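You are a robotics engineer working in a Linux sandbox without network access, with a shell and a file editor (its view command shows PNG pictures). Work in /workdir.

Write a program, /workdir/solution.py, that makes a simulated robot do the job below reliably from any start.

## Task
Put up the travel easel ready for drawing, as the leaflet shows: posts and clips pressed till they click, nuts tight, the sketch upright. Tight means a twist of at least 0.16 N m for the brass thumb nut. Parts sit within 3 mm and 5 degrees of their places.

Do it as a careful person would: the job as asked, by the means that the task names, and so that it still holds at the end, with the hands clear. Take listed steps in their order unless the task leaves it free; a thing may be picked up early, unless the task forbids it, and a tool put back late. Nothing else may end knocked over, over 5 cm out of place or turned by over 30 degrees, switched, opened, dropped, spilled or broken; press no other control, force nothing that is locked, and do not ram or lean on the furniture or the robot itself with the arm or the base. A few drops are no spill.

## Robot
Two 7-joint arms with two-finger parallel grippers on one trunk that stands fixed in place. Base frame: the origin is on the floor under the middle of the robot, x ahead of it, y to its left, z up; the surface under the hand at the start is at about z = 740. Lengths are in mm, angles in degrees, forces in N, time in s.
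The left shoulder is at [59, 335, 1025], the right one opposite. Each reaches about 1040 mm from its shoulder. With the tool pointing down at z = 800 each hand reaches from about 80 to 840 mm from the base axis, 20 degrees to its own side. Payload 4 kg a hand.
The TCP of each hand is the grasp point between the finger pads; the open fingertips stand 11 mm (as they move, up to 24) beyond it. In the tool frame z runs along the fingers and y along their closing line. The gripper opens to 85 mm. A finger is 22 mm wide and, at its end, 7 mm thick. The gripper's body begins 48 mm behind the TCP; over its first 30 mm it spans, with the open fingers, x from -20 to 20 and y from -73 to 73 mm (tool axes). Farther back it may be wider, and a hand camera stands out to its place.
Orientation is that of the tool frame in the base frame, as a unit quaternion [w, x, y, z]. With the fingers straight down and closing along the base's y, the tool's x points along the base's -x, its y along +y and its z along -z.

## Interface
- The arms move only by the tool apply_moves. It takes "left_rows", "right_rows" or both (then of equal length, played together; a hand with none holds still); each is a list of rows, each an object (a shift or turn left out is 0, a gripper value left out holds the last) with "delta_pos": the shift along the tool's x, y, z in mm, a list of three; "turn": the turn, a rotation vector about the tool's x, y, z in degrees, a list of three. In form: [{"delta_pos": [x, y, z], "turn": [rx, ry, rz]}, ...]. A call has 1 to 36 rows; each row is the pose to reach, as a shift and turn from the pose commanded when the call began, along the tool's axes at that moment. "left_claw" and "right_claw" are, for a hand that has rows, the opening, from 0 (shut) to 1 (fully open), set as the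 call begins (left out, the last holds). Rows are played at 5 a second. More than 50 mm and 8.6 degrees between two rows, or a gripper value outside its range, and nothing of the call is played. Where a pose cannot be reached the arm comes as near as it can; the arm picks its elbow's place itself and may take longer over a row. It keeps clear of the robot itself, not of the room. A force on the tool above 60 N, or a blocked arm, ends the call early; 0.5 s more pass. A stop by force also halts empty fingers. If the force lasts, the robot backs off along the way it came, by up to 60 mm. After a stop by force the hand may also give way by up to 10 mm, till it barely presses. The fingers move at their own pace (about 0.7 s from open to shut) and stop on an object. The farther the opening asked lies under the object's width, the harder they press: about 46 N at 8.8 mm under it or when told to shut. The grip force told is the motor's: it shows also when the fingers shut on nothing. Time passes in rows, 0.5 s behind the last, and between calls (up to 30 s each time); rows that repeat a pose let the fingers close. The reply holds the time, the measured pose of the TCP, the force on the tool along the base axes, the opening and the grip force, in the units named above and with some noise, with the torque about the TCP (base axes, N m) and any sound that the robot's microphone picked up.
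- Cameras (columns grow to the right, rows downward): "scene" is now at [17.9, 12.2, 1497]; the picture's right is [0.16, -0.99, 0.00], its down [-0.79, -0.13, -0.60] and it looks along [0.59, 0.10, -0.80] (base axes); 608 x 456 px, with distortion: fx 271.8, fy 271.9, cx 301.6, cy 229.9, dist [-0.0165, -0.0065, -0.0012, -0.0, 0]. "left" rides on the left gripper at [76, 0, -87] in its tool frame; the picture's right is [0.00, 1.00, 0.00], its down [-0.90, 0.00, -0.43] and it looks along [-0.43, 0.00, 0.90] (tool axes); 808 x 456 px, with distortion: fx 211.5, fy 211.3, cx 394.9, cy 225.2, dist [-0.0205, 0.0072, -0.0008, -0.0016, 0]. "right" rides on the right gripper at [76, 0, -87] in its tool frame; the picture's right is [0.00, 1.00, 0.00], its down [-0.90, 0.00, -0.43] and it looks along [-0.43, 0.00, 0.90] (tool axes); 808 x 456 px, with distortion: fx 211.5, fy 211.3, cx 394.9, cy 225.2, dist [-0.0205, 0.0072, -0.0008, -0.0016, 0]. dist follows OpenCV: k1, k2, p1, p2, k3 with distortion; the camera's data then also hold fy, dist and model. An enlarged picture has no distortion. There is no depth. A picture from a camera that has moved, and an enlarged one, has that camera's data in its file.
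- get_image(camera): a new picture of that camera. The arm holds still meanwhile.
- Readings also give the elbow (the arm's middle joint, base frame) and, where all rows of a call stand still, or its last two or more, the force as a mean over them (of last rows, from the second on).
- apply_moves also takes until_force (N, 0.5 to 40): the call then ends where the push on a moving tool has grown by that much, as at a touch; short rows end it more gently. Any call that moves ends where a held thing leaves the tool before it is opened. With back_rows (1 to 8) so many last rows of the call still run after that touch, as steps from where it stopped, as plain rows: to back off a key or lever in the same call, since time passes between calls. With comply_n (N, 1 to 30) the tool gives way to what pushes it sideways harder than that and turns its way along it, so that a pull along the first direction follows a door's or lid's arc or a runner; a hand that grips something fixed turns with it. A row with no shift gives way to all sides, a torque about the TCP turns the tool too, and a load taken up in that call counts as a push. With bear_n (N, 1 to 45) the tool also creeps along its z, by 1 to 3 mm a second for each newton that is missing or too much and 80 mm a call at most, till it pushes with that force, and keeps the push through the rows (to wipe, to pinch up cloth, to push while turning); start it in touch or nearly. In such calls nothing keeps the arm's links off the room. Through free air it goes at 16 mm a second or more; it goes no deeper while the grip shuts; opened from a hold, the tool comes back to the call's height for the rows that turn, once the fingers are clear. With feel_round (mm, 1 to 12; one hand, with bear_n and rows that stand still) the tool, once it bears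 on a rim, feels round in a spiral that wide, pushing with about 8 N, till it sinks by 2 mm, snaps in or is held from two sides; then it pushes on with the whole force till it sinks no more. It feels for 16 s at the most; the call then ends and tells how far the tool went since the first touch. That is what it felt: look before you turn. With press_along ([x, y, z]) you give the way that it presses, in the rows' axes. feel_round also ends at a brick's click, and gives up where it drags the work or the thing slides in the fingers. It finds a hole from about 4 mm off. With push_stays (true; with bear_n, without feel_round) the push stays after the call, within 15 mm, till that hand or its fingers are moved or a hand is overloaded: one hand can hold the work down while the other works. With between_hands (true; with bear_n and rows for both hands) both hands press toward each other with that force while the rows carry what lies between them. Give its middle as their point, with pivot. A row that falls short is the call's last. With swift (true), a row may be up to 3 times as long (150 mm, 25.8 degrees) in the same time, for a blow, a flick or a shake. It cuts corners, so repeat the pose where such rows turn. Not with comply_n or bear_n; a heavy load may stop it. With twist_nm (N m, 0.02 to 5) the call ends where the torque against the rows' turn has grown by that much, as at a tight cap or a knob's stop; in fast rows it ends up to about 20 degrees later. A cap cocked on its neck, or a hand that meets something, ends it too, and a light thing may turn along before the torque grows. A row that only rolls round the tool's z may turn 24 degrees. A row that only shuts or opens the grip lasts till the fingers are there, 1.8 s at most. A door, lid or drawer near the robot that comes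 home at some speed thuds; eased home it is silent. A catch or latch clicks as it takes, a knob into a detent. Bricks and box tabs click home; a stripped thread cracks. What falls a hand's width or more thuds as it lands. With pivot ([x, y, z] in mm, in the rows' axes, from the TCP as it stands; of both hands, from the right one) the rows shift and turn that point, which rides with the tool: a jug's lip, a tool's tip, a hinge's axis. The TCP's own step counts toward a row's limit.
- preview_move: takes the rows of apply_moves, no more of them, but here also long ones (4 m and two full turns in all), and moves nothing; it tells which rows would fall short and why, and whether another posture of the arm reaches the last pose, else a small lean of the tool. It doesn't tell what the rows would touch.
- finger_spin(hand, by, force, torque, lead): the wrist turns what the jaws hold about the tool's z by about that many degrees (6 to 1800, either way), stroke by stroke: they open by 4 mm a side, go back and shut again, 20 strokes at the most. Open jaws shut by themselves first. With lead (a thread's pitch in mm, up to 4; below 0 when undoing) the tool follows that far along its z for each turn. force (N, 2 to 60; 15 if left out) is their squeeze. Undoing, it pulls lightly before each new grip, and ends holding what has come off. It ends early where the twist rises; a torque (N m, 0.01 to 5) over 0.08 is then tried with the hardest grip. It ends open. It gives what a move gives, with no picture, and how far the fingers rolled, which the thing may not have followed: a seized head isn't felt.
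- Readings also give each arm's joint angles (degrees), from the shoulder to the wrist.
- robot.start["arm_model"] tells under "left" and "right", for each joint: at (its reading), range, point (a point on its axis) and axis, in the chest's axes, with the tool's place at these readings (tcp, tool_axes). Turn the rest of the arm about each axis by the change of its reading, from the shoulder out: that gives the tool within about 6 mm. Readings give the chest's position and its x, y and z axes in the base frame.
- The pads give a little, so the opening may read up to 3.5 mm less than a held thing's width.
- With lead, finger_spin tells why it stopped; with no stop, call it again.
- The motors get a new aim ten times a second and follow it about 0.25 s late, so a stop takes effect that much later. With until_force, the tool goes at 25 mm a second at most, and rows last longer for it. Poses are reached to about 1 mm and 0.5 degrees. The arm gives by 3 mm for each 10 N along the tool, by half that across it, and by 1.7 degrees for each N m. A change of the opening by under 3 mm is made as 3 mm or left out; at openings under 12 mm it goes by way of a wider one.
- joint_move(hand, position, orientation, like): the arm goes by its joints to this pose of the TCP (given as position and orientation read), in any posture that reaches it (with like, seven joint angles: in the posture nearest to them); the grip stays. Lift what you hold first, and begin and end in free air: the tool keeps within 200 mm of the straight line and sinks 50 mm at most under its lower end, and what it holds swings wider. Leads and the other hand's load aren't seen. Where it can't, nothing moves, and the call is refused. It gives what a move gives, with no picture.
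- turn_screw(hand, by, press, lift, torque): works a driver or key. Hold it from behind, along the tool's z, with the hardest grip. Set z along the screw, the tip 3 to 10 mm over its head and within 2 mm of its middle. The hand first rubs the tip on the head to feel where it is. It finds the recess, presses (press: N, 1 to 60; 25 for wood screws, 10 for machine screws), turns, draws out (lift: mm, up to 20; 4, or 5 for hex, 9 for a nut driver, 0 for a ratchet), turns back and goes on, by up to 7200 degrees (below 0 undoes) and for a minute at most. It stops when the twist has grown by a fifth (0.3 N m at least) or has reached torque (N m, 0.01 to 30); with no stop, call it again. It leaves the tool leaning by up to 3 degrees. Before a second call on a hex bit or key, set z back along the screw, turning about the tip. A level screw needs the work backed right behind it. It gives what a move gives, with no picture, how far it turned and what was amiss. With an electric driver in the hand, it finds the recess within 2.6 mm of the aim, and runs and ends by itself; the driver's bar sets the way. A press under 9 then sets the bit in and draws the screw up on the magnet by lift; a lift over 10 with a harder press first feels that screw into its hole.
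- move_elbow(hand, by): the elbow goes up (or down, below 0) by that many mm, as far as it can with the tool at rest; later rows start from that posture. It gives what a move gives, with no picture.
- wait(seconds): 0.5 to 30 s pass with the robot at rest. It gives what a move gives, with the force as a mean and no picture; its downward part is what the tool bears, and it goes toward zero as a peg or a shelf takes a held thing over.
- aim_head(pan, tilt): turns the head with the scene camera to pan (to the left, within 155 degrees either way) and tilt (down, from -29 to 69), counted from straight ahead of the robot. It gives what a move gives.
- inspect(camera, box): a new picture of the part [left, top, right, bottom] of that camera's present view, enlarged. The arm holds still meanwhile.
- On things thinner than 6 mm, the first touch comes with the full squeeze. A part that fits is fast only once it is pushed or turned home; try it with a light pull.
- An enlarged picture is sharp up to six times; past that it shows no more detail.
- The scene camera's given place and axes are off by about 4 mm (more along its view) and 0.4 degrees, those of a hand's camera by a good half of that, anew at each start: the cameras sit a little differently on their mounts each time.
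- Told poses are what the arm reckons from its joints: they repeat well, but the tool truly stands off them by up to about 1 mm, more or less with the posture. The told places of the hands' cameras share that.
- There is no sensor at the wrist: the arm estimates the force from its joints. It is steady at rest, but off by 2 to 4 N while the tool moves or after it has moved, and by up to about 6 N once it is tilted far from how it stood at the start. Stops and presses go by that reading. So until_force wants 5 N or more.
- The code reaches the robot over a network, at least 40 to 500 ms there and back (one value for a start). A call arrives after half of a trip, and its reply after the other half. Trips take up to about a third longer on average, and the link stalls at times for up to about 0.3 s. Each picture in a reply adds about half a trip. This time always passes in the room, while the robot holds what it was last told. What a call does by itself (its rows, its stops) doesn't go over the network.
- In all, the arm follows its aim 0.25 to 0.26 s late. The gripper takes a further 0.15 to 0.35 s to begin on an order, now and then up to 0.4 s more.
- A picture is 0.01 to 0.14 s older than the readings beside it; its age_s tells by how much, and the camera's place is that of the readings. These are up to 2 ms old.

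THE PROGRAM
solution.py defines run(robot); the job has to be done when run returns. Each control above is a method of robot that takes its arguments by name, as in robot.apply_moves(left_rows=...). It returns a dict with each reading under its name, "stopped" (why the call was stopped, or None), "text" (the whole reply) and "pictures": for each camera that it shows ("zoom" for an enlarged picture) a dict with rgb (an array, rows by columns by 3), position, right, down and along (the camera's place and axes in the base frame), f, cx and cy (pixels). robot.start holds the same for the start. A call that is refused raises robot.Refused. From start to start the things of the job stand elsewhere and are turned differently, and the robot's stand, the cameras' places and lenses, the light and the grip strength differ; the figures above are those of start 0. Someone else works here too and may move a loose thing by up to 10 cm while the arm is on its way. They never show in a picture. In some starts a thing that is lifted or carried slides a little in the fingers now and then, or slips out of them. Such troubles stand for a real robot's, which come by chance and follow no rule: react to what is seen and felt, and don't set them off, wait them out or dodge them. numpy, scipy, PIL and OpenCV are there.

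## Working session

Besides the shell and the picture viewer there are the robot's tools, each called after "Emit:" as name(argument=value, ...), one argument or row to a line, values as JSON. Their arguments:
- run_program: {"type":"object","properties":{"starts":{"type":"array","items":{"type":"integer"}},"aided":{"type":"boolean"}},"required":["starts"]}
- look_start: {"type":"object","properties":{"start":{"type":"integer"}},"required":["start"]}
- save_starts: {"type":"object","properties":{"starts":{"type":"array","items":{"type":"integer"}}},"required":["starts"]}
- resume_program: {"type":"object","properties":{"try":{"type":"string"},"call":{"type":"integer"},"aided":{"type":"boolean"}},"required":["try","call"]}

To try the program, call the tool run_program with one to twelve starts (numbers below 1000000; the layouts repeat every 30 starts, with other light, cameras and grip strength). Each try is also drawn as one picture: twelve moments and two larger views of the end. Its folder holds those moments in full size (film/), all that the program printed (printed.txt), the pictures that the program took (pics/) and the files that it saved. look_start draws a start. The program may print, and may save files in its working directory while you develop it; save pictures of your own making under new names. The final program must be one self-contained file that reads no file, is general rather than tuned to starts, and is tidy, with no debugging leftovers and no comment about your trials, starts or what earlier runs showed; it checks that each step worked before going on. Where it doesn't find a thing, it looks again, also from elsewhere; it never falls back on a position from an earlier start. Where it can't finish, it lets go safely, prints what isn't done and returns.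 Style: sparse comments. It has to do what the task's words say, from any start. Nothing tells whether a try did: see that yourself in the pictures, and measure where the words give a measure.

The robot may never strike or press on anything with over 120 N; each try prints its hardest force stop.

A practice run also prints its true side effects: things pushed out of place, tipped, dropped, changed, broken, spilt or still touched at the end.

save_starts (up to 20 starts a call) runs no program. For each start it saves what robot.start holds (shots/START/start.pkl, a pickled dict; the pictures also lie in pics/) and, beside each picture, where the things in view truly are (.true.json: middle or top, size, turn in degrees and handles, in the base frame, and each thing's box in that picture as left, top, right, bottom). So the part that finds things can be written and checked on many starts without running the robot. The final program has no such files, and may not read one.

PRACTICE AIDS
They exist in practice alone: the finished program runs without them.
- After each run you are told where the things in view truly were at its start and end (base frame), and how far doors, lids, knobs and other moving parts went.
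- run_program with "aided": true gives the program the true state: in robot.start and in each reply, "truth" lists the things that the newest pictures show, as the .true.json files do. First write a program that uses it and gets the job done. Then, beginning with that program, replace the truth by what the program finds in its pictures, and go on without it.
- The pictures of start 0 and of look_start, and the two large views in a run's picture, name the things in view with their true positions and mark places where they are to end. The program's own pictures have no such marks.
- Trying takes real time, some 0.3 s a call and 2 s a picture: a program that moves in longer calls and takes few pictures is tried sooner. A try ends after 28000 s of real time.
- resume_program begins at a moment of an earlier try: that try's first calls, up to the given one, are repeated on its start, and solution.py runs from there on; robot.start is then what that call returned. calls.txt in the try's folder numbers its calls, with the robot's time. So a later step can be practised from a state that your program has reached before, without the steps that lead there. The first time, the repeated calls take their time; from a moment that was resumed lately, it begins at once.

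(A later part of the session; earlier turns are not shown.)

```bash
cd /workdir/dev && cat e_robot.py f_table.py
```

```text
# ---------------------------------------------------------------- the arms

UPPER_ARM, FOREARM, WRIST = 420.8, 314.3, 309.5
DOWN = turn(Y, 180)


class Rig:
    """The robot's calls and its latest readings."""

    def __init__(self, robot):
        self.robot, self.last = robot, robot.start
        self.lenses = robot.start['pictures']
        self.greys = {name: table_grey(picture) for name, picture in self.lenses.items()}
        self.clicks = 0

    def call(self, method, **arguments):
        try:
            reply = getattr(self.robot, method)(**arguments)
        except self.robot.Refused as refusal:
            raise Trouble(f'{method} was refused: {refusal}')
        if 'left_position' in reply:
            self.last = reply
        self.clicks += any('heard' in line and ('snap' in line or 'click' in line) for line in reply['text'].splitlines())
        return reply

    def enlarge(self, camera, middle, zoom):
        size = np.array(self.lenses[camera]['rgb'].shape[1::-1])
        half = size / 2 / np.clip(zoom, 1.01, 6)
        middle = np.clip(middle, half, size - half)
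        corners = np.r_[middle - half, middle + half].round().astype(int)
        return self.call('inspect', camera=camera, box=corners.tolist())['pictures']['zoom']


class Hand:
    def __init__(self, rig, name):
        self.rig, self.name = rig, name
        self.side = 1 if name == 'left' else -1
        self.shoulder = np.add(rig.last['chest position'], (59, 335.3 * self.side, 0))
        self.home = pose((290, 680 * self.side, 1010), Z * (180 + 30 * self.side)) @ DOWN
        self.mount = MOUNT
        self.thing = self.held = None
        self.idle_force = np.zeros(3)

    def reading(self, name):
        return self.rig.last[f'{self.name}_{name}']

    @property
    def pose(self):
        w, x, y, z = self.reading('orientation')
        return pose(self.reading('position'), Rotation.from_quat([x, y, z, w]).as_rotvec(degrees=True))

    @property
    def width(self):
        return self.reading('width')

    def posture(self, T):
        """Stretch of the arm, bend of the wrist and roll of the last joint at tool poses."""
        z = T[..., :3, 2]
        line = T[..., :3, 3] - WRIST * z - self.shoulder
        stretch, way = np.linalg.norm(line, axis=-1, keepdims=True), unit(line)
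        along = (UPPER_ARM ** 2 - FOREARM ** 2 + stretch ** 2) / (2 * stretch)
        elbow = way * along + unit(Z - way * way[..., 2:]) * np.sqrt(np.maximum(UPPER_ARM ** 2 - along ** 2, 0))
        axis = np.cross(line - elbow, z)
        roll = np.degrees(np.arctan2((axis * T[..., :3, 0]).sum(-1), -(axis * T[..., :3, 1]).sum(-1)))
        return stretch[..., 0], angle(line - elbow, z), -roll * self.side

    def strain(self, T):
        """A cost that grows toward the arm's limits and is infinite beyond them."""
        stretch, bend, roll = self.posture(T)
        wrist = T[..., :3, 3] - WRIST * T[..., :3, 2]
        trunk = np.hypot(np.maximum(wrist[..., 0], 0), np.maximum(np.abs(wrist[..., 1]) - 330, 0))
        shares = np.array([ramp(stretch, 680, 727), ramp(stretch, 380, 290), ramp(trunk, 250, 150),
                           ramp(bend, 95, 112), 0.7 * ramp(bend, 25, 5), ramp(np.abs(roll), 125, 168)])
        return np.where(shares.max(0) < 1, 2 * (shares ** 2).sum(0), np.inf)

    def within_reach(self, T):
        """The pose, drawn level toward the shoulder as far as the arm's length demands."""
        line = T[:3, 3] - WRIST * T[:3, 2] - self.shoulder
        out = np.hypot(*line[:2])
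        allowed = np.clip(out, *np.sqrt(np.maximum(np.square([290, 727]) - line[2] ** 2, 0)))
        return moved(T, np.r_[line[:2], 0] * (allowed / out - 1))

    def rows(self, poses):
        rows, back, last = [], inv(self.pose), np.zeros(3)
        for T in poses:
            short = rotvec(back @ T)
            last = min(short, short - 360 * unit(short), key=lambda way: np.linalg.norm(way - last))
            rows.append({'delta_pos': (back @ T)[:3, 3].tolist(), 'turn': last.tolist()})
        return rows

    def reaches(self, poses):
        rows = self.rows(poses[::-(len(poses) // 36 + 1)][::-1])
        return 'short' not in self.rig.call('preview_move', **{f'{self.name}_rows': rows})['text']

    def move(self, poses, width=None, **how):
        """One call through the poses."""
        if width is not None:
            how[f'{self.name}_claw'] = float(np.clip(width / 85, 0, 1))
        return self.rig.call('apply_moves', **{f'{self.name}_rows': self.rows(poses)}, **how)

    def follow(self, poses, width=None):
        """Goes through the poses in free air."""
        for start in range(0, len(poses), 20):
            part = poses[start:start + 20]
            stopped = self.move(part + part[-1:], width)['stopped']
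            if not stopped and 2.5 < apart(self.pose, part[-1])[0] < 30:
                stopped = self.move(blend(self.pose, part[-1], 10) + part[-1:])['stopped']
            self.idle_force = np.array(self.reading('wrist_force'))
            distance, twist = apart(self.pose, part[-1])
            if stopped or distance > 8 or twist > 4:
                raise Trouble(f'the {self.name} hand stopped short: {stopped}')

    def line(self, T, width=None, step=30):
        self.follow(blend(self.pose, T, step), width)

    def feel(self, T, force, slow=0):
        """Goes straight to T, slowly at both ends, or till it meets this force; gives what is left."""
        start = self.pose
        length = np.linalg.norm(T[:3, 3] - start[:3, 3])
        marks = [0]
        while marks[-1] < length:
            gentle = marks[-1] < slow or marks[-1] > length - 10
            marks.append(min(marks[-1] + (1.5 if gentle else max(4, length / 18)), length))
        poses = []
        for mark in marks[1:] + marks[-1:]:
            poses.append(start @ pose(rotvec=rotvec(inv(start) @ T) * min(mark / 8, mark / length + 0.5, 1)))
            poses[-1][:3, 3] += (T[:3, 3] - start[:3, 3]) * mark / length
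        self.move(poses, until_force=force)
        return (T[:3, 3] - self.pose[:3, 3]) @ unit(T[:3, 3] - start[:3, 3])

    def press(self, way, force, **how):
        """Pushes along a direction with this force, and keeps the push; gives how far it went."""
        start = self.pose
        self.move([start] * 6, bear_n=float(np.clip(force - self.idle_force @ way, 1, 45)),
                  press_along=(way @ start[:3, :3]).tolist(), **how)
        return (self.pose - start)[:3, 3] @ way

    def raise_elbow(self):
        if abs(self.reading('joint angles')[2]) > 25:
            self.rig.call('move_elbow', hand=self.name, by=250)

    def untangle(self):
        """Rises clear of the table and goes home by the joints, into the usual posture."""
        self.move(blend(self.pose, self.within_reach(moved(self.pose, Z * max(1020 - self.pose[2, 3], 1))), 30))
        if self.pose[2, 3] > 960:
            x, y, z, w = Rotation.from_matrix(self.home[:3, :3]).as_quat()
            self.rig.call('joint_move', hand=self.name, position=self.home[:3, 3].tolist(),
                          orientation=[w, x, y, z], like=[-56, 18, 0, 92, 0, 70, 26])

    def jaws(self, width):
        return self.move([self.pose], width)

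    def look(self, points):
        """An enlarged picture of the points."""
        place, lens = self.pose @ self.mount, self.rig.lenses[self.name]
        size = np.array(lens['rgb'].shape[1::-1])
        seen = carry(inv(place), points)
        uv = np.clip(lens['f'] * seen[:, :2] / np.maximum(seen[:, 2:], 1) + (lens['cx'], lens['cy']), 0, size)
        picture = self.rig.enlarge(self.name, (uv.min(0) + uv.max(0)) / 2, (size / (np.ptp(uv, axis=0) + 16)).min())
        view = View(picture, place, self.rig.greys[self.name])
        view.blockers = [(gripper(round(self.width), False), self.pose, 1.5)]
        return view

    def calibrate(self):
        """Finds how the camera sits on the hand from the open fingers in its picture."""
        pads = open_pads()
        view = self.look(carry(self.pose, np.vstack([pads.corners, pads.corners + 15 * Z])))
        view.place, view.blockers, T = MOUNT, [], np.eye(4)
        for reach in (7, 1.5):
            fit = Fit(pads, T, [view], give=(4, 4, 4, 0.25, 0.25, 0.25), axes=MOUNT, reach=reach)
            T = fit.pose
        self.mount = inv(T) @ MOUNT
        return fit.support > 0.7


# ---------------------------------------------------------------- what is on the table

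KIT = ('base', 'leaflet', 'rack', 'holder', 'cradle', 'ledge', 'rail', 'arm', 'arm', 'bottle', 'eraser',
       'nut', 'nut', 'short post', 'short post', 'clip', 'clip')
AREA = ((170, 900), (-660, 740))
LEVEL = (5, 5, 0.05, 0.05, 0.05, 5)
NEARLY_LEVEL = (5, 5, 0.6, 0.25, 0.25, 5)


class Thing:
    def __init__(self, kind, carrier=None, slot=None):
        self.kind, self.shape = kind, SHAPES[kind]
        self.carrier, self.slot = carrier, slot
        self.pose = None
        self.lying = carrier is None

    def corners(self, margin=0):
        return carry(self.pose, self.shape.corners + margin * unit(self.shape.corners - self.shape.middle))

    def cloud(self):
        return carry(self.pose, self.shape.skin(int(np.clip(self.shape.radius / 30, 3, 8)))[:, :3])


def laid(shape, T):
    """The pose nearest to T in which the shape rests on the table."""
    rest = max(shape.rests, key=lambda rest: rest[2, :3] @ T[2, :3])
    middle = shift(*carry(T, shape.middle))
    T = middle @ pose(rotvec=swing(T[:3, :3] @ rest[2, :3], Z)) @ inv(middle) @ T
    return moved(T, -Z * headroom(shape, T))


def usual_rest(kind):
    """How a thing of this kind is laid out."""
    T = {'short post': turn(Y, 90), 'clip': UPRIGHT}.get(kind)
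    return np.eye(4) if T is None else moved(T, -Z * carry(T, SHAPES[kind].corners)[:, 2].min())


def wide_fit(shape, T, view, others, give, spans=None, axes=None, reach=3.0):
    """The fit from T, or a clearly better one from farther round it."""
    axes = shift(*carry(T, shape.middle)) if axes is None else axes
    best = Fit(shape, T, [view], others, give, axes, reach)
    if spans and best.support < 0.9:
        for start in sweep(view, shape, T, [(s, at, 0.6) for s, at in others], spans, axes):
            fit = Fit(shape, start, [view], others, give, moved(axes, carry(start @ inv(T), axes[:3, 3]) - axes[:3, 3]), 2)
            best = fit if fit.score > best.score + 0.03 else best
    return best


def best_fit(kind, shape, T, view, others, give=LEVEL, spans=None, reach=3.0, lying=False):
    """The best of the fits from T and from the poses that look much like it."""
    middle = shift(*shape.middle)
    starts = [T @ middle @ alike @ inv(middle) for alike in ALIKE.get(kind, [np.eye(4)])]
    fits = [wide_fit(shape, laid(shape, T) if lying else T, view, others, give, spans, reach=reach) for T in starts]
    return max(fits, key=lambda fit: fit.score + 0.01 * (fit is fits[0]))


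class Table:
    """The easel, the parts that are still loose and the things that they stand in."""

    def __init__(self):
        self.things = []
        for kind in KIT:
            thing = Thing(kind)
            self.things += [thing] + [Thing(rider, thing, slot) for rider, slot in RIDERS.get(kind, ())]
        self.easel = self.things[0]
        self.members = [(self.easel.shape, np.eye(4))]
        self.seen_spots = []

    def known(self, *but):
        return [thing for thing in self.things if thing.pose is not None and thing not in but]

    def others(self, *but):
        return [(thing.shape, thing.pose) for thing in self.known(*but)]

    def attach(self, thing, place):
        self.things.remove(thing)
        self.members.append((thing.shape, place))
        self.easel.shape = Shape.union(self.members)

    def find(self, thing, view, area=AREA, any_way=False):
        """Looks for a thing, with what rides in it, among what the view leaves unexplained."""
        riders = [rider for rider in self.things if rider.carrier is thing and rider.pose is None]
        shape = thing.shape
        if riders:
            shape = Shape.union([(shape, np.eye(4))] + [(rider.shape, rider.slot) for rider in riders])
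        others = self.others()
        tints = unexplained(view, others)
        headings = (-130, -50) if thing.kind == 'leaflet' else (0, 360)
        rests = shape.rests if any_way else [usual_rest(thing.kind)]
        found = sorted((item for rest in rests for item in Search(view, tints, shape, rest).best(area, headings)),
                       key=lambda item: -item[0])
        best, merit = None, 0
        for score, T in found[:6]:
            if score > max(0.35, found[0][0] - 0.2):
                give = LEVEL if thing.kind in GRIPS else (6, 6, 1.5, 0.3, 0.3, 6)
                fit = best_fit(thing.kind, shape, T, view, others, give, None, 3 + shape.radius / 40, thing.kind in GRIPS)
                if fit.support > 0.48 and fit.score > 0.36 and score + fit.score > merit:
                    best, merit = fit, score + fit.score
        if best:
            thing.pose, thing.carrier, thing.lying = best.pose, None, True
            self.seen_spots.append(carry(best.pose, shape.middle)[:2])
            for rider in riders:
                rider.pose = best.pose @ rider.slot
            for rider in riders:
                rider.pose = best_fit(rider.kind, rider.shape, rider.pose, view, self.others(rider), reach=2).pose

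    def refit(self, view):
        for thing in self.known(self.easel):
            if thing.kind in GRIPS and thing.lying:
                thing.pose = laid(thing.shape, thing.pose)
            else:
                thing.pose = frame(np.r_[thing.pose[:2, 3], TABLE], np.cross(Z, thing.pose[:3, 0]), Z)
            if thing.carrier:
                slot = thing.carrier.pose @ thing.slot
                thing.pose = slot @ turn(Z, 90 * round(heading((inv(slot) @ thing.pose)[:3, 0]) / 90))
            thing.pose = Fit(thing.shape, thing.pose, [view], self.others(thing), LEVEL, reach=5).pose

    def review(self, view):
        """Forgets the things that the view shows to be gone."""
        for thing in self.known():
            others = self.others(thing)
            if thing.kind not in GRIPS and thing is not self.easel:
                continue
            rows = thing.shape.edges[::10]
            if view.seen(carry(thing.pose, rows[:, :3]), [(shape, T, 1) for shape, T in others]).mean() > 0.6:
                fit = Fit(thing.shape, thing.pose, [view], others, LEVEL, reach=4)
                if fit.score < 0.35 or fit.support < 0.45:
                    thing.pose = None

    def find_lost(self, view, area=AREA):
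        for any_way in (False, True):
            for thing in self.things:
                if thing.pose is None and (not any_way or thing.kind in GRIPS):
                    if thing.carrier is None or any_way:
                        self.find(thing, view, area, any_way)

    def free_spots(self, radius, count=10):
        """Spots with room round them between the things, spread over the table's middle."""
        cloud = cKDTree(np.vstack([thing.cloud() for thing in self.known()])[::5, :2])
        hull = ConvexHull(self.seen_spots).equations
        spots = box(range(260, 720, 15), range(-380, 400, 15), (TABLE,))
        spots = spots[(spots[:, :2] @ hull[:, :2].T + hull[:, 2]).max(1) < 0]
        room = cloud.query(spots[:, :2])[0]
        merit = np.minimum(room, radius + 50) - 0.1 * np.hypot(spots[:, 0] - 450, spots[:, 1])
        chosen = []
        for k in np.argsort(-merit):
            if room[k] > 25 and len(chosen) < count and all(np.linalg.norm(spots[k] - spot) > 70 for spot in chosen):
                chosen.append(spots[k])
        return chosen


def gap(shape, T, cloud):
    """The least distance, up to 40 mm, from a shape at T to a cloud of points."""
    points = carry(inv(T), cloud)
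    points = points[((points > shape.corners.min(0) - 40) & (points < shape.corners.max(0) + 40)).all(1)]
    return min(shape.depth(points).min(), 40) if len(points) else 40


def headroom(shape, T):
    """How far the shape's lowest corner stands over the table."""
    return (T[..., 2, :3] @ shape.corners.T).min(-1) + T[..., 2, 3] - TABLE
```

```bash
cd /workdir/dev && cat g_plan.py h_job.py
```

```text
# ---------------------------------------------------------------- choosing grips and ways

HOVER, SPARE, GAP = 70.0, 10.0, 14.0


class Seat:
    """A place for a part on the easel; it goes in by depth, against the direction out."""

    def __init__(self, name, kind, place, depth, out=None):
        self.name, self.kind, self.place, self.depth = name, kind, place, depth
        self.out = place[:3, 2] if out is None else out


POSTS = [Seat(f'the {side} {kind}', kind, shift(x, y, DECK), 16)
         for kind, y in (('tall post', POST_Y), ('short post', -POST_Y))
         for side, x in (('left', -POST_X), ('right', POST_X))]
GENTLE = ('eraser', 'bottle')


def steady(kind, rest):
    """Whether a part may be left lying so between two grips."""
    up = rest[2, :3]
    if 'post' in kind:
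        return abs(up[2]) < 0.5
    if kind == 'clip':
        return abs(up[0]) < 0.5 and up[1] > -0.5
    return up[2] > 0.99 and kind not in ('board', 'pad')


class Surroundings:
    """The room that a hand has while it handles a thing."""

    def __init__(self, table, thing=None):
        sure = [other for other in table.known(thing) if other is table.easel or thing and other is thing.carrier]
        self.sure, self.rough = (np.vstack([np.zeros((1, 3))] + [other.cloud() for other in group])
                                 for group in (sure, table.known(thing, *sure)))
        self.all = np.vstack([self.sure, self.rough])

    def room(self, shape, T):
        return min(gap(shape, T, self.all), headroom(shape, T))

    def grip_cost(self, T, width):
        """What it costs to close on something at T; infinite where the hand would hit something."""
        shape = gripper(round(width + SPARE))
        T = T @ shift(z=fingertip(width) - fingertip(width + SPARE))
        if headroom(shape, T) < 1.2 or gap(shape, T, self.sure) < 0.8:
            return np.inf
        near = min(gap(shape, T, self.rough), self.room(gripper(85), T @ shift(z=-HOVER)))
        return np.inf if near < 1.5 else 5 * ramp(near, 10, 1.5) ** 2


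def pose_cost(hand, T, lift):
    """What the arm's reach and the camera's view cost at tool poses, hovering and lifted too."""
    lifted = T.copy()
    lifted[..., :3, 3] += lift
    strain = np.maximum.reduce([hand.strain(T), hand.strain(T @ shift(z=-HOVER)), hand.strain(lifted)])
    tilt, slant = angle(T[..., :3, 2], -Z), angle(T[..., :3, :3] @ MOUNT[:3, 2], -Z)
    return np.where(tilt > 66, np.inf, strain + (tilt / 55) ** 2 + 2.5 * ramp(slant, 45, 80) ** 2)


class Plan:
    """The cheapest chain of grips that takes a thing to a goal, set down on the way if need be.

    Stops are (pose, lift, toll, seat); the goals have no toll. Room is checked only for the
    grips that a chain uses, and the search is repeated till a whole chain has passed.
    """

    def __init__(self, hands, table, thing, stops, banned, square=False):
        self.hands, self.thing, self.grips = hands, thing, GRIPS[thing.kind]
        self.around, self.easel = Surroundings(table, thing), table.easel.pose
        self.stops = [(thing.pose, Z * 35, np.inf, None)] + stops
        poses, lifts, self.tolls = (np.array(column) for column in list(zip(*self.stops))[:3])
        self.tools = poses[:, None] @ self.grips.poses
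        free = headroom(gripper(round(self.grips.widths.max())), self.tools) > 1.2
        self.costs = np.full((len(poses), len(hands), len(self.grips.poses)), np.inf)
        for k, hand in enumerate(hands):
            lift = np.broadcast_to(lifts[:, None], (*free.shape, 3))[free]
            self.costs[:, k][free] = pose_cost(hand, self.tools[free], lift)
            for other, T in banned:
                if other is hand:
                    alike = np.abs(self.tools - T)[..., :3, :].max(-2) < (0.2, 0.2, 0.2, 8)
                    self.costs[:, k][alike.all(-1)] = np.inf
        sights = inv(self.grips.poses @ MOUNT)[:, 1:3] @ np.c_[thing.shape.corners, np.ones(len(thing.shape.corners))].T
        self.costs += self.grips.costs / 2 + 0.8 * (sights.sum(1).min(1) < 0)
        if square:
            self.costs[np.ix_(self.tolls == 0, range(len(hands)), self.grips.leans > 0)] = np.inf
        self.checked = set()
        self.cost, self.legs = self.cheapest()
        while not all([self.passes(stop, grip) for *ends, _, grip in self.legs for stop in ends]):
            self.cost, self.legs = self.cheapest()

    def cheapest(self):
        costs = self.costs.reshape(len(self.stops), -1)
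        to_go, rounds = np.where(self.tolls == 0, 0, np.inf), []
        for _ in range(3):
            setting = costs + (to_go + self.tolls)[:, None]
            taking = costs + setting.min(0)
            rounds.append((taking, setting))
            to_go = np.where(self.tolls == 0, 0, taking.min(1))
        stop, legs = 0, []
        while self.tolls[stop] > 0 and np.isfinite(to_go[0]):
            taking, setting = rounds.pop()
            option = taking[stop].argmin()
            legs.append((stop, setting[:, option].argmin(), *divmod(option, len(self.grips.poses))))
            stop = legs[-1][1]
        return to_go[0], legs

    def passes(self, stop, grip):
        """Adds the cost of the room at a grip, once; true if that changed nothing."""
        if (stop, grip) in self.checked:
            return True
        if stop not in self.checked:
            self.checked.add(stop)
            T, _, toll, seat = self.stops[stop]
            if stop and seat is None and gap(self.thing.shape, T, self.around.all) < 20:
                self.costs[stop] = np.inf
                return False
        self.checked.add((stop, grip))
        width = self.grips.widths[grip]
        if gap(gripper(round(width + SPARE)), self.grips.poses[grip], self.thing.shape.skin(4)[:, :3]) < 2.5:
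            self.costs[:, :, grip] = np.inf
            return False
        cost = self.around.grip_cost(self.tools[stop, grip], width)
        self.costs[stop, :, grip] += cost
        return cost == 0


def ways(hand, goal, around, shapes):
    """Paths to a goal that keep the shapes (each with its pose in the hand) clear, the lowest first."""
    start = hand.pose
    for level in np.arange(min(start[2, 3], goal[2, 3]), 1200, 22):
        up, over = (hand.within_reach(moved(T, Z * max(level - T[2, 3], 0))) for T in (start, goal))
        options = []
        for laps in (0, 1, -1):
            across = [hand.within_reach(T) for T in blend(up, over, 40, laps=laps)]
            rolls = np.unwrap(hand.posture(np.array([start] + across))[2], period=360)
            rolls += 360 * round((hand.reading('joint angles')[6] - rolls[0]) / 360)
            options.append((abs(rolls[-1]), across))
        across = min(options, key=lambda option: option[0])[1]
        checks = [T for A, B in zip([up] + across, across) for T in blend(A, B, 22, 5)]
        if all(around.room(shape, T @ held) > 18 for T in checks for shape, held in shapes):
            yield [T for A, B in zip([start, up] + across, [up] + across + [goal]) for T in blend(A, B, 42, 8.3)
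                   if max(apart(A, B)) > 0.3] + [goal]


# ---------------------------------------------------------------- handling

class Worker:
    """Finds parts, takes them and sets them down."""

    def __init__(self, robot):
        self.rig = Rig(robot)
        self.hands = [Hand(self.rig, name) for name in ('left', 'right')]
        self.table = Table()
        self.easel = self.table.easel
        self.head_error = np.eye(4)
        self.banned = []

    def travel(self, hand, goal, width=None):
        """Goes to a pose over everything on the table, once the other hand is out of the way."""
        shapes = [(gripper(round(max(width or 0, hand.width))), np.eye(4))]
        if hand.thing:
            shapes.append((hand.thing.shape, hand.held))
        around = Surroundings(self.table, hand.thing)
        for remedy in (hand.raise_elbow, hand.untangle, None):
            for path in itertools.islice(ways(hand, goal, around, shapes), 0, 5, 2):
                if hand.reaches(path):
                    return hand.follow(path, width)
            if remedy:
                remedy()
        self.banned.append((hand, goal))
        raise Trouble(f'the {hand.name} hand has no way there')

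    def park(self, but=None):
        for hand in self.hands:
            if hand is not but and apart(hand.pose, hand.home)[0] > 15:
                self.travel(hand, hand.home, 85)
                hand.raise_elbow()

    def overview(self):
        self.park()
        self.rig.call('aim_head', pan=4, tilt=53)
        picture = stitch([self.rig.enlarge('scene', (u, v), 3) for v in (150, 295) for u in (108, 304, 500)])
        return View(picture, camera_pose(picture) @ self.head_error, self.rig.greys['scene'])

    def look_from_above(self, spot, height=330):
        """A picture of the table round a spot, by the hand that can best look down on it."""
        options = []
        for hand, yaw, lean in itertools.product(self.hands, range(0, 360, 30), (0, 15, 30, 45)):
            T = turn(Z, yaw) @ turn(Y, lean) @ DOWN
            eye = T @ MOUNT
            T = moved(T, np.r_[spot[:2], TABLE] - eye[:3, 3] - height * (eye[:3, 2] + 0.15 * eye[:3, 1]))
            options.append((float(hand.strain(T)) + angle(eye[:3, 2], -Z) / 30, hand, T))
        _, hand, T = min(options, key=lambda option: option[0])
        self.park(but=hand)
        self.travel(hand, T, 85)
        return hand.look(box((-150, 150), (-150, 150), (0,)) + np.r_[spot[:2], TABLE])

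    def take_stock(self):
        for hand in self.hands:
            if not (hand.calibrate() or hand.calibrate()):
                hand.mount = MOUNT
        view = self.overview()
        self.table.find(self.easel, view)
        if self.easel.pose is not None:
            self.table.find_lost(view)
            shape, rough = self.easel.shape, self.easel.pose
            close = self.look_from_above(carry(rough, shape.middle))
            fit = wide_fit(shape, laid(shape, rough), close, self.table.others(self.easel), LEVEL, (18, 18, 0, 0, 0, 2))
            if fit.support > 0.6:
                seen = Fit(shape, fit.pose, [view], give=(0.4, 0.4, 0.5, 0.04, 0.04, 0.04), axes=view.place, reach=14)
                self.head_error = inv(view.place) @ fit.pose @ inv(seen.pose) @ view.place
                view.place = view.place @ self.head_error
                for thing in self.table.known():
                    thing.pose = fit.pose @ inv(rough) @ thing.pose
                self.table.refit(view)

    def find_lost(self):
        """Looks for what is missing, from the head and then from above."""
        view = self.overview()
        self.table.review(view)
        self.table.find_lost(view)

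    def stops(self, thing, seat):
        """Where a thing may be set down: its seat, a free socket, or the table."""
        E = self.easel.pose
        stops = [(E @ seat.place @ same, E[:3, :3] @ seat.out * (seat.depth + GAP), 0, seat)
                 for same in SAME.get(seat.kind, [np.eye(4)])]
        if 'post' in seat.kind:
            for socket in self.free_sockets(thing):
                for yaw in yaws(4):
                    loose = Seat(None, seat.kind, socket.place @ yaw, socket.depth)
                    stops.append((E @ loose.place, Z * (loose.depth + GAP), 2.5, loose))
        rests = [rest for rest in thing.shape.rests if steady(thing.kind, rest)]
        for spot, yaw, rest in itertools.product(self.table.free_spots(thing.shape.radius), yaws(12), rests):
            stops.append((shift(*spot) @ yaw @ rest, Z * GAP, 3.5, None))
        return stops

    def free_sockets(self, thing):
        taken = [place for _, place in self.table.members[1:]]
        taken += [inv(self.easel.pose) @ other.pose for other in self.table.known(thing, self.easel)]
        return [seat for seat in POSTS if all(apart(seat.place, place)[0] > 20 for place in taken)]

    def bring(self, seat):
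        """Takes a part to just above its seat; gives the hand that holds it and its goal on the easel."""
        chosen = None
        for _ in range(10):
            things = [thing for thing in self.table.known() if thing.kind == seat.kind and chosen in (None, thing)]
            if not things or self.easel.pose is None:
                raise Trouble(f'no {seat.kind} is to be seen')
            plan = min((Plan(self.hands, self.table, thing, self.stops(thing, seat), self.banned, seat.kind == 'nut')
                        for thing in things), key=lambda plan: plan.cost)
            if not plan.legs:
                raise Trouble(f'the {seat.kind} cannot be gripped')
            _, stop, hand, grip = plan.legs[0]
            hand, chosen = self.hands[hand], plan.thing
            if not self.take(hand, chosen, plan.grips.poses[grip], plan.grips.widths[grip]):
                continue
            T, _, toll, target = plan.stops[stop]
            if toll == 0:
                return hand, Seat(seat.name, seat.kind, inv(plan.easel) @ T, seat.depth, seat.out)
            if target:
                self.insert(hand, target)
            else:
                self.lay_down(hand, T)
            self.let_go(hand, lying=target is None)
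        raise Trouble(f'the {seat.kind} does not keep still')

    def take(self, hand, thing, grip, width):
        """Looks at a thing once more and lifts it; false if it lies otherwise than was planned for."""
        planned = thing.pose
        self.park(but=hand)
        self.travel(hand, planned @ grip @ shift(z=-HOVER), 85)
        view, others = hand.look(thing.corners(16)), self.table.others(thing, thing.carrier)
        give = NEARLY_LEVEL if thing.lying else (5, 5, 0.5, 1.5, 1.5, 5)
        fit = best_fit(thing.kind, thing.shape, planned, view, others, give, (16, 16, 0, 0, 0, 10), 3, thing.lying)
        if fit.support < 0.6 or fit.score < 0.4:
            thing.pose = None
            raise Trouble(f'the {thing.kind} is not where it was')
        thing.pose = laid(thing.shape, fit.pose) if thing.lying else fit.pose
        if len(SAME.get(thing.kind, ())) > 2 and angle(fit.pose[:3, 2], Z) < 5:
            thing.pose = frame(thing.pose[:3, 3], planned[:3, 1], thing.pose[:3, 2])
        T = thing.pose @ grip
        around = Surroundings(self.table, thing)
        if max(apart(thing.pose, planned)) > 12 or np.isinf(around.grip_cost(T, width) + hand.strain(T)):
            return False
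        hand.line(T @ shift(z=-32), width + SPARE, step=12)
        if hand.feel(T, 9) > 2.5:
            hand.line(T @ shift(z=-HOVER))
            self.banned.append((hand, T))
            raise Trouble(f'something is in the way of the {thing.kind}')
        hand.jaws(0 if thing.kind not in GENTLE else width - 4)
        hand.thing, hand.held = thing, inv(hand.pose) @ thing.pose
        hand.held[1, 3] -= carry(hand.held, grip[:3, 3])[1]
        if abs(hand.width - width + 1) > 3.5:
            raise Trouble(f'the {thing.kind} is not between the fingers')
        thing.pose = None
        hand.line(hand.within_reach(moved(hand.pose, Z * 35)), step=9)
        thing.carrier = None
        return True

    def measure_load(self, hand, view):
        thing, tool = hand.thing, hand.pose
        fit = wide_fit(thing.shape, tool @ hand.held, view, self.table.others(),
                       (1.2, 0.4, 1.2, 0.4, 0.8, 0.4), (9, 0, 9, 0, 15, 0), tool)
        if fit.support < 0.5:
            raise Trouble(f'the {thing.kind} is not in the hand as it was taken')
        hand.held = inv(tool) @ fit.pose

    def measure_easel(self, view, near, loads=()):
        easel = self.easel
        fit = wide_fit(easel.shape, laid(SHAPES['base'], easel.pose), view, self.table.others(easel) + list(loads),
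                       (3, 3, 0.6, 0.2, 0.2, 0.5), (12, 12, 0, 0, 0, 2), shift(*near))
        if fit.support < 0.5:
            easel.pose = None
            raise Trouble('the easel is not where it was')
        easel.pose = fit.pose

    def offer(self, hand, seat):
        """Holds the part just off its seat and measures both; gives the tool's pose that seats it."""
        thing = hand.thing
        for attempt in range(3):
            home = self.easel.pose @ seat.place
            out = self.easel.pose[:3, :3] @ seat.out
            above = moved(home, out * (seat.depth + GAP)) @ inv(hand.held)
            if apart(hand.pose, above)[0] > 30:
                self.travel(hand, above)
            else:
                hand.line(above)
            corners = np.vstack([carry(T, thing.shape.corners) for T in (home, hand.pose @ hand.held)])
            view = hand.look((corners[:, None] + box((-25, 25), (-25, 25), (0,))).reshape(-1, 3))
            self.measure_load(hand, view)
            self.measure_easel(view, home[:3, 3], [(thing.shape, hand.pose @ hand.held)])
            tool = self.easel.pose @ seat.place @ inv(hand.held)
            if max(apart(moved(tool, out * (seat.depth + GAP)), hand.pose)) < 4:
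                break
        return tool, out

    def insert(self, hand, seat):
        """Guides the part into its seat till it stops; gives how far it still stands off."""
        for attempt in range(3):
            tool, out = self.offer(hand, seat)
            hand.line(moved(tool, out * (seat.depth + 4)))
            past = 2 if seat.name else -3
            left = hand.feel(moved(tool, -out * past), 8, slow=10) - past
            if left > seat.depth - 5:
                left -= hand.press(-out, 9, feel_round=4)
            if left < seat.depth - 5:
                return left
            hand.press(-out, 1.5)
            hand.line(moved(hand.pose, out * (seat.depth + 5 - left)))
        raise Trouble(f'the {seat.kind} does not go in')

    def lay_down(self, hand, T):
        thing = hand.thing
        self.travel(hand, moved(T, Z * GAP) @ inv(hand.held))
        self.measure_load(hand, hand.look(carry(hand.pose @ hand.held, thing.shape.corners * 1.6)))
        hand.line(moved(T, Z * 8) @ inv(hand.held))
        hand.feel(moved(T, -Z * 1.5) @ inv(hand.held), 6)

    def let_go(self, hand, lying=False):
        thing, T = hand.thing, hand.pose @ hand.held
        hand.jaws(hand.width + SPARE)
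        thing.pose, thing.lying = laid(thing.shape, T) if lying else T, lying
        hand.thing = None
        hand.line(hand.within_reach(hand.pose @ shift(z=-HOVER)), step=15)
        return thing
```

```bash
cd /workdir/dev && cat i_steps.py z_trace.py build.py lg.sh tools.py
```

```text
# ---------------------------------------------------------------- the leaflet's steps

SIDES = (('left', -1), ('right', 1))
STEPS = [
    *POSTS,
    Seat('the rail', 'rail', shift(0, POST_Y, DECK + COLLAR), TALL_RISE + 11 - COLLAR),
    *(Seat(f'the {side} arm', 'arm', RAMP @ shift(x * POST_X), 10) for side, x in SIDES),
    Seat('the ledge', 'ledge', RAMP @ shift(0, STUD_Y, ARM_THICK), 29),
    *(Seat(f'the {side} nut', 'nut', RAMP @ shift(x * POST_X, STUD_Y, ARM_THICK + LEDGE_THICK), 11)
      for side, x in SIDES),
]


class Builder(Worker):
    """Fits the parts to the easel."""

    def fit_post(self, hand, seat):
        clicks = self.rig.clicks
        left = self.insert(hand, seat)
        for force in (17, 25, 33, 42):
            if self.rig.clicks == clicks and left > -4:
                left -= hand.press(-Z, force)
        hand.press(-Z, 1.5)
        if self.rig.clicks == clicks:
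            print('no click')

    def fit_plain(self, hand, seat):
        left = self.insert(hand, seat)

    def fit_nut(self, hand, seat):
        tool, out = self.offer(hand, seat)
        hand.line(moved(tool, out * (seat.depth + 4)))
        hand.feel(moved(tool, out * (seat.depth - 6)), 6, slow=10)
        for _ in range(4):
            reply = self.rig.call('finger_spin', hand=hand.name, by=1800, lead=1, torque=0.22)
            if reply['stopped']:
                break

    def put(self, seat):
        hand, seat = self.bring(seat)
        kind = seat.kind.split()[-1]
        getattr(self, f'fit_{kind}', self.fit_plain)(hand, seat)
        thing = self.let_go(hand)
        self.check(hand, thing, seat)
        self.table.attach(thing, seat.place)

    def check(self, hand, thing, seat):
        home = self.easel.pose @ seat.place
        thing.pose = home
        view = hand.look(thing.corners(30))
        self.measure_easel(view, home[:3, 3])
        home = self.easel.pose @ seat.place
        fit = Fit(thing.shape, home, [view], self.table.others(thing), (1, 1, 4, 2, 2, 2), home)
        return fit


def run(robot):
    builder = Builder(robot)
    builder.take_stock()
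    for seat in STEPS:
        builder.put(seat)
    builder.park()


# ---------------------------------------------------------------- DEV TRACE (not in the final program)
import pickle, base64, time, traceback, os, sys, zlib
np.set_printoptions(precision=1, suppress=True, linewidth=200)
_L = dict(n=0, pic=0, f=None, views=[], fits=[], t0=time.time(), step='')
def log(*a):
    if _L['f'] is None: _L['f'] = open('log.txt', 'w')
    print(*a, file=_L['f'], flush=True)
def _p(T): return f"{np.round(T[:3,3],1)} r{np.round(rotvec(T),1)}"
_call = Rig.call
def _traced_call(self, method, **a):
    _L['n'] += 1
    try:
        r = _call(self, method, **a)
    except Trouble as e:
        _L['n'] -= 1
        log('   refused', method, e); raise
    if method != 'inspect':
        opts = {k: (len(v) if 'rows' in k else np.round(v, 2).tolist() if not isinstance(v, str) else v) for k, v in a.items()}
        s = f"   #{_L['n']} {method} {opts}"
        side = a.get('hand') or ('left' if 'left_rows' in a else 'right' if 'right_rows' in a else None)
        if side and 'left_position' in r:
            s += f" t{r['time_s']:.0f} p{r[side+'_position']} F{r[side+'_wrist_force']} w{r[side+'_width']} g{r[side+'_gripper_force']} j{[round(x) for x in r[side+'_joint angles']]}".replace(', ', ',')
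        if r.get('stopped'): s += f" STOP {r['stopped']}"
        extra = [l for l in r['text'].splitlines() if not l.startswith(('time_s', 'left_', 'right_', 'chest', 'head pan', 'left joints', 'right joints'))]
        if extra and not (method == 'preview_move' and 'short' not in r['text']): s += ' | ' + ' / '.join(extra)[:420]
        log(s)
    return r
Rig.call = _traced_call
def _overlay(view, items, name):
    im = np.clip(view.image * 140, 0, 255).astype('u1')[..., ::-1].copy()
    for k, (sh, T) in enumerate(items):
        rows, outl, _ = visible_edges(view, sh, T, [(s, t, 0) for j, (s, t) in enumerate(items) if j != k])
        for p, o in zip(view.project(carry(T, rows[:, :3]))[0], outl):
            cv2.circle(im, tuple((p * 16).astype(int)), 14, (0, 255, 0) if o else (255, 0, 255), -1, cv2.LINE_AA, 4)
    cv2.imwrite(f"v{_L['n']:04d}_{name.replace(' ', '_')}.jpg", im, [cv2.IMWRITE_JPEG_QUALITY, 88])
_look = Hand.look
def _traced_look(self, *a, **k):
    v = _look(self, *a, **k); _L['views'].append((v, _L['n']))
    if hasattr(_L['w'], 'table'): pickle.dump(dict(_state(_L['w']), hand=self.name, place=v.place), open(f"look{_L['n']}.pkl", 'wb'))
    return v
Hand.look = _traced_look
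_fit = Fit.__init__
def _traced_fit(self, shape, *a, **k):
    _fit(self, shape, *a, **k); self.shape = shape; _L['fits'].append(self)
Fit.__init__ = _traced_fit
def _state(w):
    t = w.table
    kinds = {id(s): k for k, s in SHAPES.items()}
    return dict(things=[(x.kind, x.pose, x.lying, t.things.index(x.carrier) if x.carrier in t.things else None, x.slot) for x in t.things],
                members=[(kinds[id(s)], T) for s, T in t.members], spots=t.seen_spots, head=w.head_error, greys=w.rig.greys,
                lenses={n: dict(f=p['f'], cx=p['cx'], cy=p['cy'], shape=p['rgb'].shape) for n, p in w.rig.lenses.items()},
                last={k: v for k, v in w.rig.last.items() if k not in ('pictures', 'text', 'truth')}, n=_L['n'],
                hands=[(h.mount, t.things.index(h.thing) if h.thing in t.things else None, h.held) for h in w.hands])
def _restore(w, s):
    t = w.table
    t.things = [Thing(k) for k, *_ in s['things']]
    for x, (k, T, lying, c, slot) in zip(t.things, s['things']):
        x.pose, x.lying, x.carrier, x.slot = T, lying, None if c is None else t.things[c], slot
    t.easel = w.easel = t.things[0]
    t.members = [(SHAPES[k], T) for k, T in s['members']]
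    if len(t.members) > 1: t.easel.shape = Shape.union(t.members)
    t.seen_spots, w.head_error = s['spots'], s['head']
    for h, (m, k, held) in zip(w.hands, s['hands']):
        h.mount, h.thing, h.held = m, None if k is None else t.things[k], held
def _dump(w, name):
    items = w.table.others() + [(h.thing.shape, h.pose @ h.held) for h in w.hands if h.thing and h.held is not None]
    for v, n in _L['views']:
        keep, _L['n'] = _L['n'], n
        _overlay(v, items, name); _L['n'] = keep
    _L['views'] = []
def _wrap(cls, name, after=None):
    f = getattr(cls, name)
    def g(self, *a, **k):
        what = ' '.join(str(getattr(x, 'name', None) or getattr(x, 'kind', '')) for x in a)
        log(f"> {name} {what}")
        if name != 'put': _L['fits'] = []
        try:
            r = f(self, *a, **k)
        except Trouble as e:
            log(f"! {name}: {e}"); _dump(self, 'fail_' + name); raise
        finally:
            if name in ('measure_load', 'measure_easel', 'check', 'locate', 'verify', 'take'):
                log('     fits', ' '.join(f'{x.support:.2f}/{x.tint:.2f}' for x in _L['fits'][:14]))
        if after: after(self, r, *a)
        return r
    setattr(cls, name, g)
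_line = Hand.feel
def _traced_feel(self, *a, **k):
    if _L['views']: _dump(_L['w'], 'pre')
    r = _line(self, *a, **k); log(f'     feel left {r:.1f}'); return r
Hand.feel = _traced_feel
def _after_load(w, r, hand, *a): log('     held', _p(hand.held))
def _after_easel(w, r, *a): log('     easel', _p(w.easel.pose)); _dump(w, 'easel')
def _after_take(w, r, hand, *a): log('     took', r, _p(hand.held) if hand.thing else ''); _dump(w, 'take')
def _after_check(w, r, *a):
    if hasattr(r, 'change'): log('     check', np.round(r.change, 1), round(r.support, 2), round(r.tint, 2))
    _dump(w, 'check')
for _n, _a in dict(take=_after_take, measure_load=_after_load, measure_easel=_after_easel, insert=None, lay_down=None, let_go=None,
                   find_lost=None, check=_after_check, put=None).items():
    if hasattr(Builder, _n): _wrap(Builder, _n, _a)
_plan = Plan.__init__
def _traced_plan(self, *a, **k):
    t = time.time(); _plan(self, *a, **k)
    log(f"   plan {self.thing.kind} at {np.round(self.thing.pose[:3,3])} cost {self.cost:.1f} {time.time()-t:.1f}s", [(int(s), int(e), 'LR'[h], int(self.grips.leans[g]), round(float(self.costs[s, h, g]), 1), round(float(self.costs[e, h, g]), 1)) for s, e, h, g in self.legs])
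Plan.__init__ = _traced_plan
_init, _stock, _put = Builder.__init__, Builder.take_stock, Builder.put
class _Done(BaseException): pass
def _traced_init(self, robot):
    _L['w'] = self
    if not RESUME: return _init(self, robot)
    s = pickle.loads(zlib.decompress(base64.b64decode(RESUME)))
    def rig_init(rig, robot):
        rig.robot, rig.last, rig.greys, rig.clicks = robot, s['last'], s['greys'], 0
        rig.lenses = {n: dict(p, rgb=np.zeros(p['shape'], 'u1')) for n, p in s['lenses'].items()}
    Rig.__init__ = rig_init
    _init(self, robot); _restore(self, s); _L['n'] = s['n']
def _traced_stock(self):
    if not RESUME:
        _stock(self); _dump(self, 'stock')
        log('missing', [x.kind for x in self.table.things if x.pose is None])
        for x in self.table.known(): log('  ', x.kind, np.round(carry(x.pose, x.shape.middle)), round(heading(x.pose[:3, 0])))
def _traced_put(self, seat, *a, **k):
    k0 = [s.name for s in STEPS].index(seat.name)
    if k0 < FIRST: return
    if not os.path.exists(f'state{k0}.pkl'): pickle.dump(_state(self), open(f'state{k0}.pkl', 'wb'))
    if k0 >= UNTIL: raise _Done()
    log(f"=== step {k0} {seat.name} call {_L['n']} real {time.time()-_L['t0']:.0f}")
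    return _put(self, seat, *a, **k)
Builder.__init__, Builder.take_stock, Builder.put = _traced_init, _traced_stock, _traced_put
_run = run
def run(robot):
    try:
        _run(robot)
    except _Done:
        pass
    except Exception:
        print(traceback.format_exc()[-900:]); log(traceback.format_exc())
    w = _L['w']
    pickle.dump(_state(w), open('state_end.pkl', 'wb'))
    if not os.path.exists(f'state{len(w.table.members)-1}.pkl') and not any(h.thing for h in w.hands):
        pickle.dump(_state(w), open(f'state{len(w.table.members)-1}.pkl', 'wb'))
    print(f"on easel: {len(w.table.members)-1}, calls {_L['n']}, real {time.time()-_L['t0']:.0f} s")
"""build.py final | dev [until] [run_dir first]"""
import sys, os, pickle, base64, zlib, glob
D=os.path.dirname(os.path.abspath(__file__))
src=''.join(open(f).read() for f in sorted(glob.glob(D+'/[a-j]_*.py')))
if sys.argv[1]!='final':
    until=int(sys.argv[2]) if len(sys.argv)>2 else 99
    resume,first='',0
    if len(sys.argv)>3:
        first=int(sys.argv[4]); raw=open(f'{D}/../runs/{sys.argv[3]}/state{first}.pkl','rb').read()
        resume=base64.b64encode(zlib.compress(raw)).decode(); print('resume', sys.argv[3], 'call', pickle.loads(raw)['n'])
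    src+=f"\nUNTIL, FIRST, RESUME = {until}, {first}, {resume!r}\n"+open(D+'/z_trace.py').read()
    if os.path.exists(D+'/y_extra.py'): src+=open(D+'/y_extra.py').read()
compile(src,'solution.py','exec')
open(D+'/../solution.py','w').write(src); print(len(src.splitlines()),'lines')
#!/bin/bash
# lg.sh run [from-pattern] : compact log
cd /workdir/runs/$1; awk -v p="${2:-=== step}" 'index($0,p){f=1} f' log.txt | grep -v "^  File\|^    [a-z~_]\|preview_move {'[a-z_]*': [0-9]*}$" | sed "s/apply_moves //; s/'//g; s/left_rows: /L/; s/right_rows: /R/; s/left_claw/claw/; s/right_claw/claw/" | cut -c1-${3:-230}
import sys, os, json, pickle, glob
D=os.path.dirname(os.path.abspath(__file__))
for f in sorted(os.path.basename(x) for x in glob.glob(D+'/[a-j]_*.py')):
    exec(compile(open(os.path.join(D,f)).read(),f,'exec'))
np.set_printoptions(precision=2,suppress=True,linewidth=160)
def loadpic(f):
    c=json.load(open(f[:-4]+'.json')); c={k:(np.array(v) if isinstance(v,list) else v) for k,v in c.items()}
    c['rgb']=cv2.imread(f)[...,::-1].copy(); return c
def mkview(f,corr=np.eye(4),grey=(118,121,124)):
    c=loadpic(f); v=View(c,frame(c['position'],c['down'],c['along'])@corr,grey); v.rgb=c['rgb']; return v
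def overlay(view,items,scale=1,crop=True,rot=False,gain=1.3,pad=25):
    im=np.clip(view.image*120*gain,0,255).astype('u1')[...,::-1].copy() if not hasattr(view,'rgb') else np.clip(view.rgb[...,::-1]*float(gain),0,255).astype('u1')
    im=cv2.resize(im,None,fx=scale,fy=scale,interpolation=cv2.INTER_CUBIC); U=[]
    for k,(sh,T) in enumerate(items):
        rows,outl,_=visible_edges(view,sh,T,[(s,t,0) for j,(s,t) in enumerate(items) if j!=k])
        uv=(view.project(carry(T,rows[:,:3]))[0]+0.5)*scale-0.5; U.append(uv)
        for p,o in zip(uv,outl): cv2.circle(im,tuple((p*16).astype(int)),12,(0,255,0) if o else (255,0,255),-1,cv2.LINE_AA,4)
    U=np.vstack(U) if U else []
    if crop and len(U):
        a=np.maximum(U.min(0)-pad,0).astype(int); b=(U.max(0)+pad).astype(int); im=im[a[1]:b[1],a[0]:b[0]]
    return np.ascontiguousarray(im[::-1,::-1]) if rot else im
def tile(ims,W=1600,out='/tmp/a.png'):
    rows=[[]]; w=0
    for i in ims:
        i=i[:,:W]
        if w+i.shape[1]>W: rows.append([]); w=0
        rows[-1].append(i); w+=i.shape[1]+3
    R=[]
    for r in rows:
        if not r: continue
        H=max(i.shape[0] for i in r); m=np.hstack([np.pad(i,((0,H-i.shape[0]+3),(0,3),(0,0))) for i in r])[:,:W]
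        R.append(np.pad(m,((0,0),(0,W-m.shape[1]),(0,0))))
    cv2.imwrite(out,np.vstack(R))
def show(T): return f"{np.round(T[:3,3],2)} yaw {heading(T[:3,0]):.2f} tilt {angle(T[:3,2],Z):.2f}"
def survey(s,run='009'):
    d=pickle.load(open(f'../runs/{run}_start{s}/survey.pkl','rb')); v=View(d['p'],camera_pose(d['p']),d['greys']['scene']); return v
COL=dict(wood=(0,110,255),pale=(160,255,255),brass=(0,255,0),blue=(255,0,0),green=(0,120,0),black=(255,0,255),white=(255,255,255),dark=(255,0,255))
def tintmap(v): return np.clip(sum(v.tints[k][...,None]*np.array(COL[k]) for k in v.tints if k in COL),0,255).astype('u1')
_tr=open(os.path.join(D,'z_trace.py')).read()
exec(_tr[_tr.index('def _restore'):_tr.index('def _dump')])
def worker(s):
    w=Builder.__new__(Builder); rig=w.rig=Rig.__new__(Rig); rig.last,rig.greys=s['last'],s['greys']
    w.hands=[Hand(rig,n) for n in ('left','right')]; w.table=Table(); w.banned=[]; _restore(w,s); return w
def at(run,n):
    s=pickle.load(open(f'{D}/../runs/{run}/look{n}.pkl','rb')); w=worker(s); hand=w.hands[s['hand']=='right']
    v=View(loadpic(picfile(run,n)),s['place'],s['greys'][s['hand']])
    v.blockers=[(gripper(round(hand.width),False),hand.pose,1.5)]
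    return w,hand,v
def picfile(run,n):
    calls=[int(l.split()[0]) for l in open(f'{D}/../runs/{run}/calls.txt') if l.split()[-1]=='inspect']
    files=sorted(glob.glob(f'{D}/../runs/{run}/pics/*_zoom.png'),key=lambda f:int(os.path.basename(f).split('_')[0]))
    return files[calls.index(n)-len(calls)]
def resid(view,shape,T,others=(),scale=2,reach=0.9,pad=20,gain=1.3):
    im=cv2.resize(np.clip(view.image*120*gain,0,255).astype('u1')[...,::-1],None,fx=scale,fy=scale,interpolation=cv2.INTER_CUBIC)
    pts,planes,weight,pixel,_=find_edges(view,shape,T,[(s,a,0.6) for s,a in others],reach)
    P=carry(T,pts); miss=(P*planes[:,:3]).sum(1)+planes[:,3]; uv=(view.project(P)[0]+.5)*scale-.5
    for p,m,w,px in zip(uv,miss,weight,pixel):
        c=(255,0,0) if w==0 else (0,255,0) if abs(m)<np.hypot(.4,1.2*px) else (0,0,255)
        cv2.circle(im,tuple((p*16).astype(int)),20 if w!=0.35 else 12,c,-1,cv2.LINE_AA,4)
    a=np.maximum(uv.min(0)-pad,0).astype(int); b=(uv.max(0)+pad).astype(int); return im[a[1]:b[1],a[0]:b[0]]
```

```bash
cd /workdir/dev && python3 build.py dev 10 017_start1 7
```

```text
resume 017_start1 call 148
1661 lines
```

Emit:
resume_program(
  try="017_start1",
  call=148,
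)

```text
start 1: the program ran to its end; ended at 586 s after 52 calls; force stops 0; side effects: none; picture: runs/018_start1/film.png
truly, at the start (base frame, mm): travel easel base middle [650.0, 108.0, 751.0], turned -83.0 degrees; easel cross rail middle [629.0, 322.0, 746.0], turned 0.0 degrees; sloping easel arm middle [654.0, -96.0, 762.0], turned -91.0 degrees; sloping easel arm middle [615.0, -354.0, 762.0], turned -157.0 degrees; easel ledge middle [714.0, 399.0, 752.0], turned -5.0 degrees; notched plywood board middle [597.0, 537.0, 824.0], turned -8.0 degrees; spiral drawing pad middle [588.0, 483.0, 820.0], turned -8.0 degrees; green drafting pencil middle [495.0, 162.0, 756.0], turned -104.0 degrees; blue gum eraser middle [441.0, -288.0, 753.0], turned -151.0 degrees; sealed sepia bottle middle [448.0, -159.0, 776.0], turned -24.0 degrees; short easel post middle [428.0, -8.0, 750.0], turned -45.0 degrees; short easel post middle [503.0, -298.0, 750.0], turned -118.0 degrees; tall easel post middle [608.0, -179.0, 804.0], turned -14.0 degrees; tall easel post middle [654.0, -191.0, 804.0], turned -104.0 degrees; brass thumb nut middle [497.0, -69.0, 746.0], turned -153.0 degrees; brass thumb nut middle [426.0, -85.0, 746.0], turned -165.0 degrees
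truly, at the end (base frame, mm): travel easel base middle [650.0, 106.0, 751.0], turned -83.0 degrees; easel cross rail middle [713.0, 150.0, 798.0], turned 97.0 degrees; sloping easel arm middle [652.0, 27.0, 845.0], turned -83.0 degrees; sloping easel arm middle [626.0, 255.0, 845.0], turned -83.0 degrees; easel ledge middle [572.0, 134.0, 820.0], turned -83.0 degrees; notched plywood board middle [597.0, 537.0, 824.0], turned -8.0 degrees; spiral drawing pad middle [588.0, 483.0, 820.0], turned -8.0 degrees; green drafting pencil middle [495.0, 162.0, 756.0], turned -104.0 degrees; blue gum eraser middle [441.0, -288.0, 753.0], turned -151.0 degrees; sealed sepia bottle middle [448.0, -159.0, 776.0], turned -24.0 degrees; short easel post middle [592.0, 20.0, 774.0], turned -83.0 degrees; short easel post middle [565.0, 248.0, 774.0], turned -83.0 degrees; tall easel post middle [700.0, 264.0, 806.0], turned -83.0 degrees; tall easel post middle [727.0, 36.0, 806.0], turned -83.0 degrees; brass thumb nut middle [555.0, 247.0, 832.0], turned -70.0 degrees; brass thumb nut middle [426.0, -84.0, 746.0], turned -166.0 degrees
lf.bring(seat)
                 ~~~~~~~~~~^^^^^^
  File "solution.py", line 1341, in bring
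    if not self.take(hand, chosen, plan.grips.poses[grip], plan.grips.widths[grip]):
           ~~~~~~~~~^^^^^^^^^^^^^^^^^^^^^^^^^^^^^^^^^^^^^^^^^^^^^^^^^^^^^^^^^^^^^^^
  File "solution.py", line 1597, in g
    r = f(self, *a, **k)
  File "solution.py", line 1382, in take
    hand.line(hand.within_reach(moved(hand.pose, Z * 35)), step=9)
    ~~~~~~~~~^^^^^^^^^^^^^^^^^^^^^^^^^^^^^^^^^^^^^^^^^^^^^^^^^^^^^
  File "solution.py", line 860, in line
    self.follow(blend(self.pose, T, step), width)
    ~~~~~~~~~~~^^^^^^^^^^^^^^^^^^^^^^^^^^^^^^^^^^
  File "solution.py", line 857, in follow
    raise Trouble(f'the {self.name} hand stopped short: {stopped}')
<run_path>.Trouble: the left hand stopped short: stopped in row 5 (left hand): the held thing left the tool; the commanded pose is now the measured one

on easel: 9, calls 200, real 533 s
```

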